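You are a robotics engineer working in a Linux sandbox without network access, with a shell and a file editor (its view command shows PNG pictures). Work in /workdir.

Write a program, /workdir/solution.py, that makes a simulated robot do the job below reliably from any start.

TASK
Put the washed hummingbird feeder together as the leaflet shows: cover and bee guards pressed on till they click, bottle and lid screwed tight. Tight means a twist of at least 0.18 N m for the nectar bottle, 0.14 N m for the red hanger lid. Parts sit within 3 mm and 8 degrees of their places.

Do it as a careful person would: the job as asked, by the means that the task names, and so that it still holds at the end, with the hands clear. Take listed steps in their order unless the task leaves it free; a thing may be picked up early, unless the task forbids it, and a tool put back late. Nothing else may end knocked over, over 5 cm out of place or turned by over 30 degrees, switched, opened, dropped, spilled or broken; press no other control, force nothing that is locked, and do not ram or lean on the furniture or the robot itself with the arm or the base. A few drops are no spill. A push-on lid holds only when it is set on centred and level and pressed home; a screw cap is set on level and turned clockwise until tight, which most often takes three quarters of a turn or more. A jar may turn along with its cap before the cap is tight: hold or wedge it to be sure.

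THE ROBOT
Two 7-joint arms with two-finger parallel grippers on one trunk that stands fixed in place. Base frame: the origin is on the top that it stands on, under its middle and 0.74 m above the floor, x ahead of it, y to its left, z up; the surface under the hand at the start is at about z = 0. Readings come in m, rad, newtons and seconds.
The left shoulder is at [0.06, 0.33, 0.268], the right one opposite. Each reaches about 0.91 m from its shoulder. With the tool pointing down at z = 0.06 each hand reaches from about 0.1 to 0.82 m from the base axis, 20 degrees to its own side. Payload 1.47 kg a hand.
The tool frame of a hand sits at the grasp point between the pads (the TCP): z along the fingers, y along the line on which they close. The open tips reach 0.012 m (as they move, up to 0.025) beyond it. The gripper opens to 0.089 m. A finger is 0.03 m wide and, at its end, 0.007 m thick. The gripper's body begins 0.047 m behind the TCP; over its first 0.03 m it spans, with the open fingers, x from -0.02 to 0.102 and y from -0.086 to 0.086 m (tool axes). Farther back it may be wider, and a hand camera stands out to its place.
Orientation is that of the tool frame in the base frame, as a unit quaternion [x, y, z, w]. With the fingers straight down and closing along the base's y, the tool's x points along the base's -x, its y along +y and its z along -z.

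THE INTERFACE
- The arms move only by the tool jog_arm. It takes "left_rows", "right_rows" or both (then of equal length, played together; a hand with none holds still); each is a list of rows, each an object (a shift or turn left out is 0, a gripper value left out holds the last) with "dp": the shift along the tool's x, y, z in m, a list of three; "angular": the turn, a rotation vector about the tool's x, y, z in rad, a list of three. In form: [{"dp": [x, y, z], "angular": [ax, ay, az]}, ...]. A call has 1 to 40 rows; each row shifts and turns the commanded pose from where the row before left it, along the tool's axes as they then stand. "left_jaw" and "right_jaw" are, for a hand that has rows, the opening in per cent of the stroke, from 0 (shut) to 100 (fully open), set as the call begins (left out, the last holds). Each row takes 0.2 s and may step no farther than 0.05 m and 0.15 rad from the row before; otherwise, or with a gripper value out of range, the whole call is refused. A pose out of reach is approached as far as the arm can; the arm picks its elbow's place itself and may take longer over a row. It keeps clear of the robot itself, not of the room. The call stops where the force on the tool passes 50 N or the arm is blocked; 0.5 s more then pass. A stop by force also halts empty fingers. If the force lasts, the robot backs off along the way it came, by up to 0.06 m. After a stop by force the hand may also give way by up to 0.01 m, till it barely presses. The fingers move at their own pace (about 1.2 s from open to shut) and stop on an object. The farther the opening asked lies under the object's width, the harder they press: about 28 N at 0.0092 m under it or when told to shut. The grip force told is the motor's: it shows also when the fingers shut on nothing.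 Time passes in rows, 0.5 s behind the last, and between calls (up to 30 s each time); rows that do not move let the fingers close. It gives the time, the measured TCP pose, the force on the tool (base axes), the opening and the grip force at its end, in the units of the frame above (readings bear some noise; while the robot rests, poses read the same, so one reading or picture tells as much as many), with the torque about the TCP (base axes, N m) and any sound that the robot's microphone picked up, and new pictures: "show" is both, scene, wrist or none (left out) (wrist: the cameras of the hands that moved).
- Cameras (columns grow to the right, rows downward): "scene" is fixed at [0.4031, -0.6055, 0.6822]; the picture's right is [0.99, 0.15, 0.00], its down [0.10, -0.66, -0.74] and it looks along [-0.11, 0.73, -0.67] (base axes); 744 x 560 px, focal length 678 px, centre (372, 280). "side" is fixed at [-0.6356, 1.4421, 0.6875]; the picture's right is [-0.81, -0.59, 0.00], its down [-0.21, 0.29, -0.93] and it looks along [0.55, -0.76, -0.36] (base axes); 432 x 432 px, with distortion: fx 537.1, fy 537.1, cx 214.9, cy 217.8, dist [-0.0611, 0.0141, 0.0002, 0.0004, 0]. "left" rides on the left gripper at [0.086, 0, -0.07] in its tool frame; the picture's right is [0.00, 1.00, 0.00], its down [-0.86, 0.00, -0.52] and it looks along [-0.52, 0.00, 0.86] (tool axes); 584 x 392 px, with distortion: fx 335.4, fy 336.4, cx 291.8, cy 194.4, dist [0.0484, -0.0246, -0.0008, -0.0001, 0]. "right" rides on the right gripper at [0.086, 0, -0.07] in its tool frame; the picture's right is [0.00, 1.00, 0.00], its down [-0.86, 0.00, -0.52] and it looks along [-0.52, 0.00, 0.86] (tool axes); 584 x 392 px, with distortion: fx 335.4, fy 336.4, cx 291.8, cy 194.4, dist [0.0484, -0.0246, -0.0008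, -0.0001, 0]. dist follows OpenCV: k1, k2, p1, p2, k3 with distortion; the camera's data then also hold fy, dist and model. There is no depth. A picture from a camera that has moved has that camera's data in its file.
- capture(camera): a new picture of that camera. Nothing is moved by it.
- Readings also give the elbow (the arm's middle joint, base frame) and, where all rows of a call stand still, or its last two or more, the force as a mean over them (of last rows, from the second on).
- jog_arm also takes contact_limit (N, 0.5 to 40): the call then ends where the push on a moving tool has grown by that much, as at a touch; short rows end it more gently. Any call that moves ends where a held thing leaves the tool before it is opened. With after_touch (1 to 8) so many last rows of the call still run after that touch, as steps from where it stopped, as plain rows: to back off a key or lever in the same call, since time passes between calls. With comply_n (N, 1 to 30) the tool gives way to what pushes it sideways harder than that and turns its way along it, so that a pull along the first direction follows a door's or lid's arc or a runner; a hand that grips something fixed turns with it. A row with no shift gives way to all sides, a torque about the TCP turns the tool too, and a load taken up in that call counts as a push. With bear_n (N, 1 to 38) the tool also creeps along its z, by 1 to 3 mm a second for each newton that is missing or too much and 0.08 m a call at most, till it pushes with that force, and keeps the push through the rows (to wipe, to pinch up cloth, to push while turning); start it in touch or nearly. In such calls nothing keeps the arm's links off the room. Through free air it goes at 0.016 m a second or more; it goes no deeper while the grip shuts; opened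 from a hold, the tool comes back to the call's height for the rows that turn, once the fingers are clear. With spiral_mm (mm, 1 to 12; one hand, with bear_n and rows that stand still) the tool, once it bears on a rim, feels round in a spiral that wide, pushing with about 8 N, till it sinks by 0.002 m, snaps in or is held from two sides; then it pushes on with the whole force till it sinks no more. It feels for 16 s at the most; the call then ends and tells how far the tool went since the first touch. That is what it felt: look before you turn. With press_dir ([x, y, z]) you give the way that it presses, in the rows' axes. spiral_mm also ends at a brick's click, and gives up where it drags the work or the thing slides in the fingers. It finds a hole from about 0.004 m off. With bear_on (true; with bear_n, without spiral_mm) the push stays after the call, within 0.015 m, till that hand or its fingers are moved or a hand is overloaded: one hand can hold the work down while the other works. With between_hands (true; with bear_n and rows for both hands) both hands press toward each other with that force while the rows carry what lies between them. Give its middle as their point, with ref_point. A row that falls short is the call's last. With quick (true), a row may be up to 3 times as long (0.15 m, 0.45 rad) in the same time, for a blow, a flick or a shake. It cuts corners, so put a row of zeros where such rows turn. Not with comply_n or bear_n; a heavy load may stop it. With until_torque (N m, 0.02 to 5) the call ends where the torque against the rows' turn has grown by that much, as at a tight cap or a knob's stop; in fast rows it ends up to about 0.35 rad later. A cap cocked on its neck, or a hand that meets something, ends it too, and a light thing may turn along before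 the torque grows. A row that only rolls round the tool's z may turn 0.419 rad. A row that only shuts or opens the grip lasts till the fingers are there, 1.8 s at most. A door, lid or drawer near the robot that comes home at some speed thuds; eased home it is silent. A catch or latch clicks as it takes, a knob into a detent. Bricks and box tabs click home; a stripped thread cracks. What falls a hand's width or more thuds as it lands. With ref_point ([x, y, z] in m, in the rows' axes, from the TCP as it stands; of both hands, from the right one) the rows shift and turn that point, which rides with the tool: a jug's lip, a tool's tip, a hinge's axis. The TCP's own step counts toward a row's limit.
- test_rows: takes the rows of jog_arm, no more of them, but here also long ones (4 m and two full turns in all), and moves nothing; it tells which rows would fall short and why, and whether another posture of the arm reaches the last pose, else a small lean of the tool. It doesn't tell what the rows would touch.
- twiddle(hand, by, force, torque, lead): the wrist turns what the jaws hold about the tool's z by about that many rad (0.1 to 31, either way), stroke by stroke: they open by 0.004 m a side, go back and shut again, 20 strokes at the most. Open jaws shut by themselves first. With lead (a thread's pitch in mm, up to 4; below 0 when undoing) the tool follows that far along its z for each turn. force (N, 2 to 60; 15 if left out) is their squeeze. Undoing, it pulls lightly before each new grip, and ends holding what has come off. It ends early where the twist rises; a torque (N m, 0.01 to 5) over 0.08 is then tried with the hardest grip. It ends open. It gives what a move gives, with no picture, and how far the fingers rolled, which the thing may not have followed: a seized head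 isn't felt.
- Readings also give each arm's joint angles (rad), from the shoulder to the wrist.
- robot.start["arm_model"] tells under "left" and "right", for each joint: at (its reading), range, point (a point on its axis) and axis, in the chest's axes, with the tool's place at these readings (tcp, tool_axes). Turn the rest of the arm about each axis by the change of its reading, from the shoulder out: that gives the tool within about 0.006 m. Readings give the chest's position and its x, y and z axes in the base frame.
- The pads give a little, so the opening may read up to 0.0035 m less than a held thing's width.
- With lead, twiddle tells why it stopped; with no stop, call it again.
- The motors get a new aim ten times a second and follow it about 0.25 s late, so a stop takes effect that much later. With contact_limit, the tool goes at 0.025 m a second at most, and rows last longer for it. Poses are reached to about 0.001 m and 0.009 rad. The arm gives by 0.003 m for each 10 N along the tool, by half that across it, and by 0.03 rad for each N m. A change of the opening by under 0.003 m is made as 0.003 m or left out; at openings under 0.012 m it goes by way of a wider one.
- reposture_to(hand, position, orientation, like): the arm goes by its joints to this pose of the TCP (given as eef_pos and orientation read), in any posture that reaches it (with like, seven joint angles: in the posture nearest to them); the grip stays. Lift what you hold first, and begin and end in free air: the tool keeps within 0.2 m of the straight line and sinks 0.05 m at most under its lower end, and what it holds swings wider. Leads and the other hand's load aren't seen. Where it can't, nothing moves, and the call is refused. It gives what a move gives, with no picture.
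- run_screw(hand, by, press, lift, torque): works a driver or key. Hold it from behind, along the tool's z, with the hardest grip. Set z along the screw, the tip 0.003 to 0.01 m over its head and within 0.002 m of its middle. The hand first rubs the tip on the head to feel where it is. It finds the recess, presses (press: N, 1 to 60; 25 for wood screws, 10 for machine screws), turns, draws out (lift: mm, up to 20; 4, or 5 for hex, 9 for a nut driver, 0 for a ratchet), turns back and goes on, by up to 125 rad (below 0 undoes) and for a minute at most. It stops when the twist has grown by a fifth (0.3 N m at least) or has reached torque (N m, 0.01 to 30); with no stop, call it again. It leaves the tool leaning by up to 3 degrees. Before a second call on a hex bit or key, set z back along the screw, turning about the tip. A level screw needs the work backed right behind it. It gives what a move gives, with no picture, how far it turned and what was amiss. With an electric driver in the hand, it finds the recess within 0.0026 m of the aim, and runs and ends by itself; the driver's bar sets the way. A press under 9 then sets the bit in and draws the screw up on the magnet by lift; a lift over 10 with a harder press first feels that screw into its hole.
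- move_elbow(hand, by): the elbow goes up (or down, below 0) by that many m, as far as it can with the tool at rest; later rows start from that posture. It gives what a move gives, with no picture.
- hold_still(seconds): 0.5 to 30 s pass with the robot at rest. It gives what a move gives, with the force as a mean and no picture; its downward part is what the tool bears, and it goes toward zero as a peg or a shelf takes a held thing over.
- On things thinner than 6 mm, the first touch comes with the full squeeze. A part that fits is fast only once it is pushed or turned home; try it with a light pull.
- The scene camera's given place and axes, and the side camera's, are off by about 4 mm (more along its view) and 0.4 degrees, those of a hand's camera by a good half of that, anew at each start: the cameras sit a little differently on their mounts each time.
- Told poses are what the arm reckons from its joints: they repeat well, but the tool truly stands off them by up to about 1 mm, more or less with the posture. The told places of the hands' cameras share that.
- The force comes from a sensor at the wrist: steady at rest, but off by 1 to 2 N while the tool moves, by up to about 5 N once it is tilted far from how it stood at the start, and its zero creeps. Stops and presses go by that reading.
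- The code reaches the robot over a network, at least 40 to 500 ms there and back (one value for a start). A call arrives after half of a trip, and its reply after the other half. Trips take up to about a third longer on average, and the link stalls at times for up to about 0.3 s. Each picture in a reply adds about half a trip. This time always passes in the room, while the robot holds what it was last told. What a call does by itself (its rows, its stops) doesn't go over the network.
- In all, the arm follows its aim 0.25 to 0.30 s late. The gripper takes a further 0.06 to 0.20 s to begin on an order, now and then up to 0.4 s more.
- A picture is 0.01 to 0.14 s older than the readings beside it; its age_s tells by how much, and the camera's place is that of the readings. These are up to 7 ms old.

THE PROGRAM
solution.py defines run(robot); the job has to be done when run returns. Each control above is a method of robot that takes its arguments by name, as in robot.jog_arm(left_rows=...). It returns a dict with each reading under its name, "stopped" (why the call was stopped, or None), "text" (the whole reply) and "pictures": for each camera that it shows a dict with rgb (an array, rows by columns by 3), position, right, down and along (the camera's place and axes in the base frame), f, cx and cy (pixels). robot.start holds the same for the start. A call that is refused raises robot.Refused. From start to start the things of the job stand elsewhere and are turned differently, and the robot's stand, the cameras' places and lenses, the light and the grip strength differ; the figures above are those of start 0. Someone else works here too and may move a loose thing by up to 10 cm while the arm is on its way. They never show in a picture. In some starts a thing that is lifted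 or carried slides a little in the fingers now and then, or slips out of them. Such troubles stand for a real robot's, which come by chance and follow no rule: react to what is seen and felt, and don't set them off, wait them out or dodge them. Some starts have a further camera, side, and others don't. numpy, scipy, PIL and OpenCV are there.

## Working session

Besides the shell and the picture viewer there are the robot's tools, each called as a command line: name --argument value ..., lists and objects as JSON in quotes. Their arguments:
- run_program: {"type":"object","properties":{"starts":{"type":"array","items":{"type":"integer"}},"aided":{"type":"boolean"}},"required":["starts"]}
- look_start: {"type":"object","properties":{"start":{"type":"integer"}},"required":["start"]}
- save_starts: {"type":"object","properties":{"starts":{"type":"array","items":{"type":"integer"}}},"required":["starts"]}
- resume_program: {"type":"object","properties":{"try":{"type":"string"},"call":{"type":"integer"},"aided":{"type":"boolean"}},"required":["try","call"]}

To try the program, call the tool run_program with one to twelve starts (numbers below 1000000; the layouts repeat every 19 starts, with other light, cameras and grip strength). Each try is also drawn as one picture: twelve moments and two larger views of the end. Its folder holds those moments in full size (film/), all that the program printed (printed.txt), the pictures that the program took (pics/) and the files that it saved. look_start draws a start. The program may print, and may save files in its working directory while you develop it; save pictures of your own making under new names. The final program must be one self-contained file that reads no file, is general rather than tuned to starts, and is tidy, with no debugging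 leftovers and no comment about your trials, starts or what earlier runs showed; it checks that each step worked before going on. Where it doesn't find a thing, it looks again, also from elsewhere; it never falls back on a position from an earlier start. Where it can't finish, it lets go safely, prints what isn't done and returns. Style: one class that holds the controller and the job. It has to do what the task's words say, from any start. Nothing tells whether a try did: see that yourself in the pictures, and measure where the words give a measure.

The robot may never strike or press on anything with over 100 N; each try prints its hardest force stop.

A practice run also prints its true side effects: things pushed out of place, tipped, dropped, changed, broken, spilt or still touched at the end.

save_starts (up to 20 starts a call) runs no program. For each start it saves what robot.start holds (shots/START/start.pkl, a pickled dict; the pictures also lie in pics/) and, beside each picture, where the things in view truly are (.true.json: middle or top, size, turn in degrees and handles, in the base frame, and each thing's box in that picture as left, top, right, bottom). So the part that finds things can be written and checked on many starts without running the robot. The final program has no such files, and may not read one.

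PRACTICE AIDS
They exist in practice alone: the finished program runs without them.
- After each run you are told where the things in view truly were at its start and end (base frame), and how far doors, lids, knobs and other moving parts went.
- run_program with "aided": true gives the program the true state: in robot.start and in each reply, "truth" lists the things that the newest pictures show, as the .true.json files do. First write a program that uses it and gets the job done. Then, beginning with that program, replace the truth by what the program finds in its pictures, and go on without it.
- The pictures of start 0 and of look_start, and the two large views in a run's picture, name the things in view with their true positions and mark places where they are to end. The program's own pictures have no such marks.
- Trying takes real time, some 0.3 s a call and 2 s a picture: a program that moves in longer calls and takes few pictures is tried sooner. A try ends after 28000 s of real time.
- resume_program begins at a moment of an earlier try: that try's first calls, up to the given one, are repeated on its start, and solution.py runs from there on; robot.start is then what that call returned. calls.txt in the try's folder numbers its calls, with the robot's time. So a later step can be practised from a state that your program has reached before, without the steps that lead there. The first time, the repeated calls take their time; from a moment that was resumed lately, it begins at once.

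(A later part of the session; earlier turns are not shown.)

View /workdir/pics/m.png

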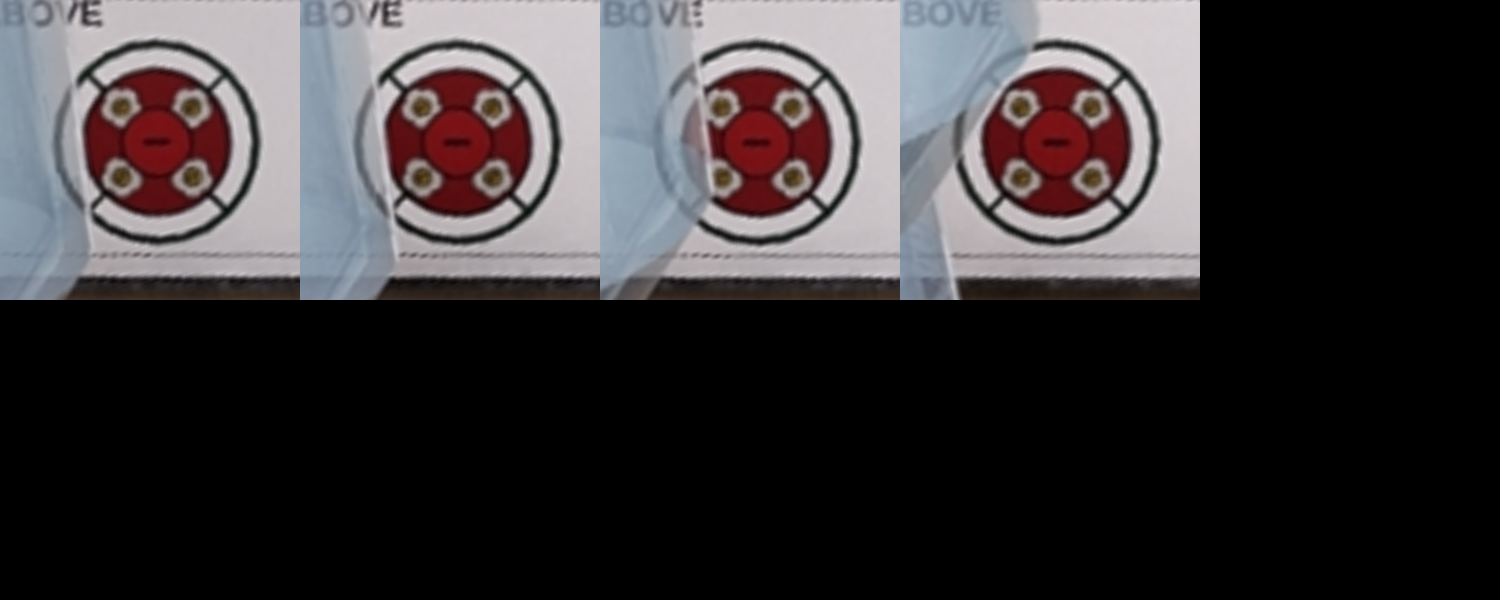

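```bash
cd /workdir && ls && cat build.sh && wc -l src/*
```

```text
base.py
build.sh
cal3.pkl
cal8.pkl
calib1.py
cam.py
crop.py
dev.py
devlib.py
e1.py
e2.py
e3.py
e4.py
feeder.py
fing.py
geo.py
kin.py
lay.py
lg.sh
meas.py
meas2.py
mont.py
pics
runs
shots
solution.py
src
start0
truth.py
x1.py
x2.py
x3.py
x4.py
x5.py
x6.py
x7.py
xb.py
#!/bin/sh
# build.sh            -> final solution.py ; build.sh tail.py -> dev version
cd /workdir; cat src/[0-8]*.py > feeder.py; cat feeder.py dev.py > devlib.py
if [ -n "$1" ]; then cat devlib.py "$@" > solution.py; else cat feeder.py src/9*.py > solution.py; fi
python3 -c "import ast;ast.parse(open('/workdir/solution.py').read())"
  136 src/00_head.py
   86 src/10_arm.py
   31 src/20_move.py
  211 src/30_see.py
  464 total
```

```bash
cd /workdir && cat src/00_head.py src/10_arm.py src/20_move.py
```

```text
"""Puts the hummingbird feeder together as its leaflet shows.

Lengths are in metres, angles in radians. A pose is a pair (position, rotation
matrix). The origin of a part is the middle of its underside; that of the
bottle is the middle of its neck's mouth, with z along its axis.
"""
from itertools import product
from types import SimpleNamespace

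import cv2
import numpy as np
from scipy.ndimage import map_coordinates
from scipy.spatial.transform import Rotation

HANDS = ("left", "right")
UP = np.array([0.0, 0.0, 1.0])
STROKE = 0.0889
DEGREE = np.pi / 180


def turn(vector):
    """The rotation matrix of a rotation vector."""
    return Rotation.from_rotvec(np.array(vector, float)).as_matrix()


def turn_between(first, second):
    """The rotation vector, in base axes, that takes one rotation to another."""
    return Rotation.from_matrix(second @ first.T).as_rotvec()


def heading(yaw, tilt=0.0):
    """A tool with its camera toward yaw, pointing down or tilted toward yaw."""
    return turn(yaw * UP) @ np.diag([1.0, -1.0, -1.0]) @ turn([0, tilt, 0])


def level(angle):
    """The level unit vector at this azimuth."""
    return np.array([np.cos(angle), np.sin(angle), 0.0])


def azimuth(vector):
    return np.arctan2(vector[1], vector[0])


def wrapped(angle, period=2 * np.pi):
    return (angle + period / 2) % period - period / 2


def apart(first, second):
    """The distance of two points as seen from above."""
    return float(np.hypot(first[0] - second[0], first[1] - second[1]))


def placed(pose, points):
    return np.asarray(points) @ pose[1].T + pose[0]


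def chained(first, second):
    return placed(first, second[0]), first[1] @ second[1]


def inverse(pose):
    return -pose[1].T @ pose[0], pose[1].T


def raised(pose, by):
    return pose[0] + by * UP, pose[1]


def rings(*profile, about=(0, 0), count=48):
    """Points on level circles, each given as (radius, height) in millimetres."""
    angles = np.linspace(0, 2 * np.pi, count, endpoint=False)
    return 1e-3 * np.vstack([
        np.c_[about[0] + radius * np.cos(angles), about[1] + radius * np.sin(angles),
              np.full(count, height)]
        for radius, height in profile])


def grid(xs, ys, zs):
    return np.array(list(product(xs, ys, zs)), float)


def tip_depth(gap):
    """How far the finger tips reach beyond the TCP; the fingers swing on links."""
    return np.sqrt(0.055 ** 2 - (gap / 2 - 0.009) ** 2) - 0.0297


# The hand camera's nominal place in the tool frame.
MOUNT = (np.array([0.086, 0.0, -0.0704]), turn([0, -0.5434, 0]) @ turn(np.pi / 2 * UP))

# The edges of an open finger as its camera sees them, from the middle of the
# pad's lower edge: first end, second end, number of samples.
FINGER_EDGES = (
    ((0.015, 0.0025, -0.00115), (0.015, 0.0065, -0.00115), 6),
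    ((0.015, 0.00797, -0.002), (0.015, 0.00797, -0.015), 10),
    ((0.012, 0.00095, 0.0), (-0.009, 0.00095, 0.0), 12),
    ((-0.015, 0.0006, -0.006), (-0.015, 0.0006, -0.028), 10))

# What each kind of part looks like: convex solids and openings that make up its
# outline, and the mix of red, green and blue in which it outshines its ground.
RED, GREEN, YELLOW = (1, -1, 0), (-1, 1, 0), (0.3, 0.7, -1)
WHITE, BLACK, CLEAR = (0, 0.3, 0.7), (-1, 0, 0), (-0.7, 0, 1.1)
LOOKS = {
    "basin": dict(colour=CLEAR, solids=[rings((62, 0), (62, 3.5)), rings((56, 3.5), (56, 30))],
                  rims=[(rings((56, 30)), 1), (rings((53, 30)), -1)]),
    "rim": dict(colour=CLEAR, rims=[(rings((56, 30)), 1), (rings((53, 30)), -1)]),
    "perch": dict(colour=GREEN, solids=[rings((60.5, 0), (60.5, 13.7))],
                  holes=[rings((57, 0)), rings((57, 13.7))],
                  rims=[(rings((85.2, 2.5)), 1), (rings((79.6, 2.5)), -1)]),
    "cover": dict(colour=RED, solids=[rings((60.3, 0), (60.3, 11.7), (59, 13))]),
    "flower": dict(colour=WHITE, solids=[
        rings((9.3, 8.7), (9.3, 11), about=7.9 * level(k * 72 * DEGREE), count=24) for k in range(5)]),
    "guard": dict(colour=YELLOW, solids=[rings((7.6, 0), (7.5, 9.5), (6.6, 11.5), (4, 14.3), count=24)]),
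    "seal": dict(colour=BLACK, solids=[rings((15.5, 0), (15.5, 6))],
                 holes=[rings((10, 0)), rings((10, 6))]),
    "bottle": dict(colour=CLEAR, solids=[
        rings((15.5, 0), (15.5, 19)), rings((15.5, 19), (28, 35), (28, 102)), rings((25, 102), (25, 112))]),
    "lid": dict(colour=RED, solids=[rings((29.1, 0), (29.1, 12), (28, 15), (8, 20))]),
}

# How many there are of each kind, and the radius and height of one.
COUNT = dict(basin=1, perch=1, cover=1, flower=4, guard=4, seal=1, bottle=1, lid=1)
BULK = dict(basin=(0.062, 0.030), perch=(0.086, 0.014), cover=(0.0605, 0.031), flower=(0.017, 0.011),
            guard=(0.0076, 0.0145), seal=(0.0155, 0.006), bottle=(0.028, 0.112), lid=(0.0295, 0.037))

# The middles of the tops of the cover's four ports.
PORTS = rings((41, 31), count=4)

# The leaflet: half its width and depth, the length and slope of its sheet.
LEAFLET_WIDTH, LEAFLET_DEPTH, SHEET_LENGTH, SHEET_SLOPE = 0.21, 0.098, 0.3, 62 * DEGREE


class Setback(Exception):
    """A step did not work; it may be tried again."""


class FeederJob:
    """The controller of both arms and the assembly that they do."""

    def __init__(self, robot):
        self.robot = robot
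        self.readings = dict(robot.start)
        self.chains = {hand: self.read_chain(hand) for hand in HANDS}
        self.mounts = {hand: MOUNT for hand in HANDS}
        self.held = {hand: None for hand in HANDS}
        self.parts = []
        self.leaflet = None
        self.sounds = ""

    # ---------------------------------------------------------------- readings

    def call(self, control, **arguments):
        """Run one control of the robot, and keep what it reads and hears."""
        reply = getattr(self.robot, control)(**arguments)
        self.readings.update(reply)
        self.sounds += " ".join(line for line in reply["text"].lower().splitlines()
                                if line.startswith(("sound", "heard")))
        return reply

    def tool(self, hand):
        return (np.array(self.readings[hand + "_eef_pos"], float),
                Rotation.from_quat(self.readings[hand + "_orientation"]).as_matrix())

    def joints(self, hand):
        return np.array(self.readings[hand + "_joint angles"], float)

    def gap(self, hand):
        return float(np.clip(self.readings[hand + "_finger_gap"], 0, STROKE))

    def force(self, hand):
        return np.array(self.readings[hand + "_contact_force"], float)

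    # -------------------------------------------------------------- kinematics

    def read_chain(self, hand):
        model = self.readings["arm_model"][hand]
        chest = np.array(self.readings["chest position"]), np.array(self.readings["chest axes"]).T
        axes = np.array(model["axis"]) @ chest[1].T
        axes /= np.linalg.norm(axes, axis=1, keepdims=True)
        rotation = Rotation.from_matrix(chest[1] @ np.array(model["tool_axes"]).T).as_matrix()
        return SimpleNamespace(
            angles=np.array(model["at"]), limits=np.array(model["range"]), axes=axes,
            points=placed(chest, model["point"]), crosses=[np.cross(np.eye(3), axis) for axis in axes],
            tool=(placed(chest, model["tcp"]), rotation))

    def shoulder(self, hand):
        return self.chains[hand].points[0]

    def forward(self, hand, joints):
        """The tool's pose, and a point and the axis of each joint, at these angles."""
        chain = self.chains[hand]
        shift, rotation, points, axes = np.zeros(3), np.eye(3), [], []
        for point, axis, cross, angle in zip(chain.points, chain.axes, chain.crosses, joints - chain.angles):
            points.append(rotation @ point + shift)
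            axes.append(rotation @ axis)
            rotation = rotation @ (np.eye(3) + np.sin(angle) * cross + (1 - np.cos(angle)) * cross @ cross)
            shift = points[-1] - rotation @ point
        return chained((shift, rotation), chain.tool), np.array(points), np.array(axes)

    def solve(self, hand, pose, swivel=0.0, near=None):
        """Joint angles for a pose, elbow up and well inside their ranges, or None."""
        chain = self.chains[hand]
        if near is None:
            out = azimuth(pose[0] - 0.2 * pose[1][:, 2] - self.shoulder(hand))
            joints = np.array([out * np.sign(chain.axes[0, 2]) - 0.8 * swivel, 0, swivel, 1.8, 0, 1.2, 0])
            (_, rotation), _, axes = self.forward(hand, joints)
            joints[6] = azimuth(rotation.T @ pose[1][:, 0]) * np.sign(axes[6] @ rotation[:, 2])
        else:
            joints = np.array(near)
        free = [0, 1, 3, 4, 5, 6]
        for _ in range(40):
            (position, rotation), points, axes = self.forward(hand, joints)
            error = np.r_[pose[0] - position, 0.3 * turn_between(rotation, pose[1])]
            if np.linalg.norm(error) < 3e-4:
                joints[6] = wrapped(joints[6])
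                room = np.minimum(joints - chain.limits[:, 0], chain.limits[:, 1] - joints)
                return joints if room.min() > 0.12 and joints[3] > 0.5 else None
            slopes = np.r_[np.cross(axes, position - points).T, 0.3 * axes.T][:, free]
            step = np.linalg.solve(slopes.T @ slopes + 1e-4 * np.eye(6), slopes.T @ error)
            joints[free] += step / max(1, np.abs(step).max() / 0.4)
        return None

    # ------------------------------------------------------------------ motion

    def jog(self, hand, pose=None, gap=None, step=0.03, swing=0.12, still=0, **options):
        """Move a tool straight to a pose, step by step; tell why it stopped, or None."""
        position, rotation = self.tool(hand)
        rows = []
        if pose is not None:
            shift, twist = pose[0] - position, rotation.T @ turn_between(rotation, pose[1])
            count = int(max(np.linalg.norm(shift) / step, np.linalg.norm(twist) / swing)) + 1
            rows = [dict(dp=((rotation @ turn(twist * k / count)).T @ shift / count).tolist(),
                         angular=(twist / count).tolist()) for k in range(count)]
        rows += [dict(dp=[0, 0, 0])] * max(still, not rows)
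        if gap is not None:
            options[hand + "_jaw"] = float(np.clip(100 * gap / STROKE, 0, 100))
        for first in range(0, len(rows), 40):
            reply = self.call("jog_arm", **{hand + "_rows": rows[first:first + 40]}, **options)
            if reply["stopped"]:
                return reply["stopped"]
        return None

    def look(self, hand, pose=None, **options):
        """Move to a pose, if one is given, come to rest and take a picture."""
        self.jog(hand, pose, still=3, show="wrist", **options)
        return self.view(self.readings["pictures"][hand], hand)

    def swing(self, hand, joints):
        """Go by the joints to these angles."""
        position, rotation = self.forward(hand, joints)[0]
        return self.call("reposture_to", hand=hand, position=position.tolist(), like=joints.tolist(),
                         orientation=Rotation.from_matrix(rotation).as_quat().tolist())["stopped"]
```

```bash
cd /workdir && cat src/30_see.py dev.py xb.py
```

```text
    # ----------------------------------------------------------------- cameras

    def view(self, picture, hand=None):
        """A picture with its camera's pose, and a mask of what the own fingers hide."""
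        axes = np.array([picture["right"], picture["down"], picture["along"]], float).T
        view = SimpleNamespace(
            rgb=np.asarray(picture["rgb"], np.float32), hand=hand,
            camera=(np.array(picture["position"], float), Rotation.from_matrix(axes).as_matrix()),
            focal=np.array([picture["f"], picture.get("fy", picture["f"])]),
            centre=np.array([picture["cx"], picture["cy"]]),
            lens=np.array(picture.get("dist", np.zeros(5)), float))
        view.hidden = np.zeros(view.rgb.shape[:2], np.uint8)
        if hand:
            view.tool = self.tool(hand)[0], view.camera[1] @ MOUNT[1].T
            view.gap = self.gap(hand)
            view.camera = chained(view.tool, self.mounts[hand])
            for side in (1, -1):
                pad = np.array([0, view.gap / 2, tip_depth(view.gap)])
                for box in (grid((-0.016, 0.016), (0, 0.009), (0, -0.06)),
                            grid((-0.016, 0.016), (0, 0.016), (-0.015, -0.06)),
                            np.r_[grid((-0.02, 0.02), (0, 0.02), (-0.03,)), grid((-0.02, 0.02), (0, 0.05), (-0.06,))]):
                    self.hide(view, placed(view.tool, (box + pad) * [1, side, 1]))
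        return view

    def hide(self, view, points):
        """Mask the part of a picture that a convex solid covers."""
        pixels = self.project(view, points)
        pixels = pixels[np.isfinite(pixels).all(axis=1)]
        if len(pixels) > 2:
            corners = cv2.convexHull(np.round(pixels).astype(np.int32))
            cv2.fillConvexPoly(view.hidden, corners, 1)
            cv2.polylines(view.hidden, [corners], True, 1, 5)

    @staticmethod
    def project(view, points):
        """The pixels of points; not a number for points behind the camera."""
        x, y, z = np.moveaxis((np.asarray(points) - view.camera[0]) @ view.camera[1], -1, 0)
        z = np.where(z > 0.01, z, np.nan)
        x, y = x / z, y / z
        square = np.minimum(x * x + y * y, 1.5)
        k1, k2, p1, p2, k3 = view.lens
        stretch = 1 + square * (k1 + square * (k2 + square * k3))
        return view.centre + view.focal * np.stack([
            x * stretch + 2 * p1 * x * y + p2 * (square + 2 * x * x),
            y * stretch + 2 * p2 * x * y + p1 * (square + 2 * y * y)], axis=-1)

    @staticmethod
    def unproject(view, pixels, height):
        """Where the rays through pixels meet the level plane at this height."""
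        matrix = np.r_[np.c_[np.diag(view.focal), view.centre], [UP]]
        flat = cv2.undistortPoints(np.array(pixels, float).reshape(-1, 1, 2), matrix, view.lens)[:, 0]
        rays = np.c_[flat, np.ones(len(flat))] @ view.camera[1].T
        return view.camera[0] + rays * ((height - view.camera[0][2]) / rays[:, 2])[:, None]

    @staticmethod
    def sample(image, pixels):
        pixels = np.nan_to_num(pixels, nan=-9.0)
        return map_coordinates(image, [pixels[..., 1], pixels[..., 0]], order=1, mode="nearest")

    def shows(self, view, pixels):
        """Which pixels lie in the picture and are not masked."""
        pixels = np.nan_to_num(pixels, nan=-9.0)
        inside = ((pixels > 3) & (pixels < np.array(view.hidden.shape[::-1]) - 4)).all(axis=-1)
        return inside & (self.sample(view.hidden, pixels) == 0)

    # ---------------------------------------------------------------- outlines

    def contour(self, view, points):
        """Points along the outline of a convex solid, their outward normals in the
        picture, and a function that tells how far outside it any pixels lie."""
        pixels = self.project(view, points)
        if not np.isfinite(pixels).all():
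            return np.zeros((0, 3)), np.zeros((0, 2)), lambda others: np.full(len(others), np.inf)
        first = cv2.convexHull(pixels.astype(np.float32), returnPoints=False)[:, 0]
        second = np.roll(first, -1)
        sides = pixels[second] - pixels[first]
        lengths = np.linalg.norm(sides, axis=1) + 1e-9
        normals = sides[:, ::-1] * [1, -1] / lengths[:, None]
        normals *= np.sign(np.sum(normals * (pixels[first] - pixels.mean(axis=0)), axis=1))[:, None]
        ends = np.cumsum(lengths)
        along = np.linspace(0, ends[-1], int(np.clip(ends[-1] / 3, 20, 160)), endpoint=False)
        side = np.searchsorted(ends, along)
        share = ((ends[side] - along) / lengths[side])[:, None]
        offsets = np.sum(normals * pixels[first], axis=1)
        return (points[first[side]] * share + points[second[side]] * (1 - share), normals[side],
                lambda others: (others @ normals.T - offsets).max(axis=1))

    def outline(self, view, kind, pose):
        """The points where a part borders on its ground, and normals that leave the part."""
        looks, found = LOOKS[kind], []
        for name, sign in (("solids", 1), ("holes", -1)):
            contours = [self.contour(view, placed(pose, points)) for points in looks.get(name, ())]
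            for own in contours:
                pixels = self.project(view, own[0])
                bare = np.ones(len(pixels), bool)
                for other in contours:
                    if other is not own:
                        bare &= sign * other[2](pixels) > -0.1
                found.append((own[0][bare], sign * own[1][bare]))
        for points, sign in looks.get("rims", ()):
            own = self.contour(view, placed(pose, points))
            found.append((own[0], sign * own[1]))
        points, normals = (np.vstack(column) for column in zip(*found))
        return points, normals

    def edges(self, image, pixels, normals, reach):
        """How far along each normal the image falls most steeply, and how steeply."""
        steps = np.arange(-reach - 1.5, reach + 1.6, 0.5)
        line = pixels[:, None] + steps[:, None] * normals[:, None]
        across = normals[:, None, ::-1] * [0.8, -0.8]
        profile = sum(self.sample(image, line + k * across) for k in (-1, 0, 1)) / 3
        fall = np.maximum(profile[:, :-3] + profile[:, 1:-2] - profile[:, 2:-1] - profile[:, 3:], 0) / 2
        steps = steps[1:-2] + 0.25
        best = np.argmax((fall * np.exp(-0.5 * (steps / reach) ** 2))[:, 1:-1], axis=1) + 1
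        before, peak, after = (fall[np.arange(len(pixels)), best + k] for k in (-1, 0, 1))
        between = np.clip(0.5 * (before - after) / np.minimum(before - 2 * peak + after, -1e-6), -1, 1)
        return steps[best] + 0.5 * between, peak

    def match(self, view, image, outline, pose, spread, reach, contrast=6.0):
        """Shift and turn a pose till its outline lies on the edges of the image.

        spread tells how far it may be off along and about the base axes. The
        result holds the pose, the share of the outline that is in sight and the
        share of that which lies on an edge.
        """
        spread, moved = np.array(spread, float), np.zeros(6)
        result = SimpleNamespace(pose=pose, seen=0.0, quality=0.0, contrast=0.0)
        for radius in (reach, max(reach * 0.6, 2), max(reach * 0.3, 2), 2, 1.5):
            points, normals = outline(pose)
            pixels = self.project(view, points)
            shown = self.shows(view, pixels)
            if shown.sum() < 8:
                return result
            points, normals, pixels = points[shown], normals[shown], pixels[shown]
            offsets, strength = self.edges(image, pixels, normals, radius)
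            motions = [*np.eye(3), *(np.cross(axis, points - pose[0]) for axis in np.eye(3))]
            slopes = np.array([np.sum((self.project(view, points + 1e-4 * motion) - pixels) * normals, axis=1)
                               for motion in motions]).T * 1e4 * spread
            step = np.zeros(6)
            for width in np.geomspace(radius, max(0.4, radius / 5), 6):
                weights = np.clip(strength / (2 * contrast), 0, 1) ** 2 / (1 + ((offsets - slopes @ step) / width) ** 2)
                weighted = slopes.T * weights
                step = np.linalg.solve(weighted @ slopes + 2 * np.eye(6), weighted @ offsets - 2 * moved)
            moved += step
            pose = pose[0] + (step * spread)[:3], turn((step * spread)[3:]) @ pose[1]
        good = (np.abs(offsets - slopes @ step) < 1.0) & (strength > contrast)
        return SimpleNamespace(pose=pose, seen=shown.mean(), quality=good.mean(), contrast=np.median(strength))

    def fit(self, view, kind, pose, within=0.004, spread=None):
        """Match a part of this kind that lies within some distance of a pose."""
        if spread is None:
            spread = [0.02, 0.02, 0, 0, 0, 0.5 if kind in ("flower", "bottle") else 0]
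        reach = max(2.5, within * view.focal[0] / np.linalg.norm(pose[0] - view.camera[0]))
        return self.match(view, view.rgb @ np.float32(LOOKS[kind]["colour"]),
                          lambda at: self.outline(view, kind, at), pose, spread, reach)

    def calibrate(self, view):
        """The camera's true place on its hand as the open fingers show it, and the match's quality."""
        bare = SimpleNamespace(**{**vars(view), "hidden": 0 * view.hidden, "camera": MOUNT})
        pad = np.array([0, view.gap / 2, tip_depth(view.gap)])
        sides = [(side, (np.linspace(*edge) + pad) * [1, side, 1]) for side in (1, -1) for edge in FINGER_EDGES]

        def outline(pose):
            normals = []
            for side, points in sides:
                pixels = self.project(bare, placed(pose, np.r_[points, [(pad + [0, 0.004, -0.01]) * [1, side, 1]]]))
                normal = (pixels[-2] - pixels[0])[::-1] * [1, -1]
                normal *= np.sign(normal @ (pixels[0] - pixels[-1])) / np.linalg.norm(normal)
                normals += [normal] * len(points)
            return placed(pose, np.vstack([points for _, points in sides])), np.array(normals)

        darkness = -16 * np.sqrt(view.rgb.mean(axis=2))
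        found = max((self.match(bare, darkness, outline, (shift, np.eye(3)), [0.01] * 3 + [0.008] * 3, 14)
                     for shift in grid((-0.003, 0.003), (-0.003, 0.003), (0,))), key=lambda match: match.quality)
        return chained(inverse(found.pose), MOUNT), found.quality

    def port_marks(self, view, pose, tops=PORTS):
        """Correct the cover's pose by the dark holes in its ports; None if too few show."""
        scale = view.focal[0] / np.linalg.norm(placed(pose, tops).mean(axis=0) - view.camera[0])
        red = view.rgb[..., 0]
        disc = cv2.getStructuringElement(cv2.MORPH_ELLIPSE, (int(0.004 * scale) | 1,) * 2)
        pits = cv2.morphologyEx(red, cv2.MORPH_BLACKHAT, disc)
        smooth = cv2.GaussianBlur(pits, (0, 0), 0.0007 * scale) * (1 - view.hidden)
        trials = [(pose[0] + shift, pose[1] @ turn(angle * UP))
                  for angle in np.arange(-45, 45, 1.0) * DEGREE
                  for shift in grid((-0.001, 0, 0.001), (-0.001, 0, 0.001), (0,))]
        pixels = self.project(view, np.array([placed(trial, tops) for trial in trials]))
        pose = trials[int(np.argmax((np.sqrt(self.sample(smooth, pixels)) * self.shows(view, pixels)).sum(axis=1)))]
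        size = int(0.0022 * scale) + 1
        window = np.stack(np.meshgrid(*[np.arange(-size, size + 0.1, 0.5)] * 2), axis=-1).reshape(-1, 2)
        marks = {}
        for index, top in enumerate(placed(pose, tops)):
            pixel = self.project(view, top)
            if not self.shows(view, pixel + window).all():
                continue
            depths = self.sample(smooth, pixel + window)
            if depths.max() > 18:
                pixels = pixel + window[np.argmax(depths)] + window
                weights = np.maximum(self.sample(pits, pixels) - 0.5 * depths.max(), 0) + 1e-9
                mark = self.unproject(view, weights @ pixels / weights.sum(), top[2])[0]
                if apart(mark, top) < 0.0015:
                    marks[index] = mark
        if len(marks) < 2:
            return None
        seen, model = np.array(list(marks.values())), placed(pose, tops[list(marks)])
        arms, targets = model - model.mean(axis=0), seen - seen.mean(axis=0)
        twist = turn(np.arctan2(np.cross(arms, targets)[:, 2].sum(), np.sum(arms * targets)) * UP)
        pose = seen.mean(axis=0) + twist @ (pose[0] - model.mean(axis=0)), twist @ pose[1]
        return SimpleNamespace(pose=pose, marks=marks,
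                               error=np.abs(placed(pose, tops[list(marks)]) - seen).max())



# ===================================================================== DEV ONLY
import os, pickle, time, sys, traceback
np.set_printoptions(suppress=True, precision=4, linewidth=200)
_LOG = open('log.txt', 'w') if os.path.basename(os.getcwd()) != 'workdir' and os.path.exists('.link') else sys.stdout
def log(*a):
    _LOG.write(' '.join(map(str, a)) + '\n'); _LOG.flush()
NAMES = dict(basin='nectar basin', perch='green perch ring', cover='red basin cover', flower='white feeder flower', guard='yellow bee guard', seal='black seal ring', bottle='nectar bottle', lid='red hanger lid')
def mm(v): return np.round(np.asarray(v) * 1e3, 1)
def dg(v): return np.round(np.degrees(v), 1)
def pp(pose): return f"{mm(pose[0])} r{dg(Rotation.from_matrix(pose[1]).as_rotvec())}"
class Dev(FeederJob):
    n = 0; nv = 0; truth = None
    def call(self, control, **a):
        try:
            r = super().call(control, **a)
        except self.robot.Refused as e:
            log('REFUSED', control, str(e)[:300]); raise
        if control != 'test_rows': self.n += 1
        if r.get('truth'): self.truth = r['truth']
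        hs = [a['hand']] if 'hand' in a else [h for h in HANDS if h + '_rows' in a]
        extra = [l[:260] for l in r['text'].split('\n') if not l.startswith(('left_', 'right_', 'chest', 'time:')) and 'joints allow' not in l]
        opt = {k: (round(v, 2) if isinstance(v, float) else v) for k, v in a.items() if k not in ('hand', 'left_rows', 'right_rows', 'position', 'orientation', 'like', 'show')}
        s = f"{self.n} t{self.readings['time']:.0f} {control[:4]} {opt or ''}"
        for h in hs if 'time' in r else []:
            p, R = self.tool(h)
            s += f" {h[0]} {mm(p)} yaw{dg(azimuth(-R[:,1])-np.pi/2):.0f} z{dg(R[:2,2])} F{r[h+'_contact_force']} T{r[h+'_wrist_torque']} gap{r[h+'_finger_gap']*1e3:.1f}/{r[h+'_grip_force']}"
            if control == 'reposture_to': s += f" q{np.round(self.joints(h),2)}"
        log(s, extra or '')
        return r
    def view(self, picture, hand=None):
        v = super().view(picture, hand); self.nv += 1; v.name = f'v{self.nv:03d}'
        if _LOG is not sys.stdout:
            d = dict(vars(v)); d['rgb'] = None; d['truth'] = self.truth; d['call'] = self.n
            pickle.dump(d, open(v.name + '.pkl', 'wb')); cv2.imwrite(v.name + '.png', np.asarray(picture['rgb'])[..., ::-1])
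            log('   view', v.name)
        return v
    def true(self, kind, near=None):
        T = [t for t in self.truth if t['name'] == NAMES[kind]]
        if near is not None: T.sort(key=lambda t: apart(t['centre'], near))
        return T
    def true_pose(self, t):
        c = np.array(t['centre'], float)
        if 'bottle' in t['name'] and t['tilt'] > 45:
            ax = -level(t['yaw'] * DEGREE); return c - .056 * ax, turn(np.cross(UP, ax) * np.pi / 2)
        return np.array([c[0], c[1], max(0, t['foot_top_z'][0])]), turn(t['yaw'] * DEGREE * UP)
    def tell(self, *kinds):
        self.call('capture', camera='scene')
        for k in kinds:
            for t in self.true(k): log('   TRUE', k, mm(t['centre']), 'yaw', t['yaw'], 'tilt', t['tilt'], mm(t['foot_top_z']), {a: b for a, b in t.items() if a not in ('name', 'centre', 'yaw', 'tilt', 'foot_top_z', 'size', 'box')} or '')
def load_view(path):
    d = pickle.load(open(path + '.pkl', 'rb')); d['rgb'] = cv2.imread(path + '.png')[..., ::-1].astype(np.float32)
    return SimpleNamespace(**d)
class X(Dev):
    def go(self,h,pose,z=.13):
        p,R=self.tool(h)
        if p[2]<z-.005: self.jog(h,(np.r_[p[:2],z],R))
        q=self.solve(h,(np.r_[pose[0][:2],max(z,pose[0][2])],pose[1])); self.swing(h,q)
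    def out(self,h,p): return azimuth(p-self.shoulder(h))
    def cal(self):
        for h in HANDS:
            self.mounts[h],q=self.calibrate(self.look(h,gap=STROKE)); log('cal',h,q,mm(self.mounts[h][0]-MOUNT[0]),dg(turn_between(MOUNT[1],self.mounts[h][1])))
    def see(self,h,kind,pose,R,within=.004,dist=.085,off=0):
        tgt=(pose[0]+dist*UP-off*R[:,0],R); self.go(h,tgt); v=self.look(h,tgt); return self.f(v,kind,pose,within),v
    def f(self,v,kind,pose,within=.004,spread=None):
        c=[self.fit(v,kind,(pose[0],pose[1]@turn(a*DEGREE*UP)),within,spread) for a in((0,24,48) if kind=='flower' and spread is None else(0,))]
        m=max(c,key=lambda m:m.quality); log('   fit',kind,pp(m.pose),'moved',mm(m.pose[0]-pose[0]),f'seen {m.seen:.2f} q {m.quality:.2f} c {m.contrast:.0f}'); return m.pose
    def fine(self,h,pose,above=.006):
        for k in range(4):
            self.jog(h,raised(pose,above*(1-k/5)),still=2,step=.015); e=self.tool(h)[0]-pose[0]; log('   fine',mm(e))
            if np.hypot(*e[:2])<.00035: break
    def down(self,h,dz,**o):
        p,R=self.tool(h); return self.jog(h,(p-dz*UP,R),**o)
    def upright(s,h,kind,pose,yaw,tip,width,open_,squeeze=0,off=0):
        R=heading(yaw); gp=lambda pose:(pose[0]+off*R[:,1]+(tip+tip_depth(width))*UP,R)
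        g=gp(pose); s.go(h,g); v=s.look(h,raised(g,.04),gap=open_); pose=s.f(v,kind,pose); g=gp(pose)
        if kind=='flower':
            yaw+=wrapped(azimuth(pose[1][:,0])+np.pi/2-yaw,np.pi/5); R=heading(yaw); g=gp(pose)
        s.jog(h,g,step=.01,still=2); s.jog(h,gap=squeeze); v=s.look(h); pose=s.f(v,kind,pose); rel=chained(inverse(v.tool),pose)
        v=s.look(h,raised(g,.06),step=.01); pose=s.f(v,kind,chained(v.tool,rel),spread=[.005,.005,.0003,.01,.01,.1*(kind=='flower')]); return chained(inverse(v.tool),pose)
    def cov(s,h,cover,R,dist=.1):
        c,v=s.see(h,'cover',cover,R,dist=dist); m=s.port_marks(v,c); log('   ports',pp(m.pose),len(m.marks),mm(m.error)); return m.pose
    def recal(s,run='007_start8'):
        for h,n in zip(HANDS,('v001','v002')): s.mounts[h]=s.calibrate(load_view(f'/workdir/runs/{run}/{n}'))[0]
        s.call('capture',camera='scene')
```

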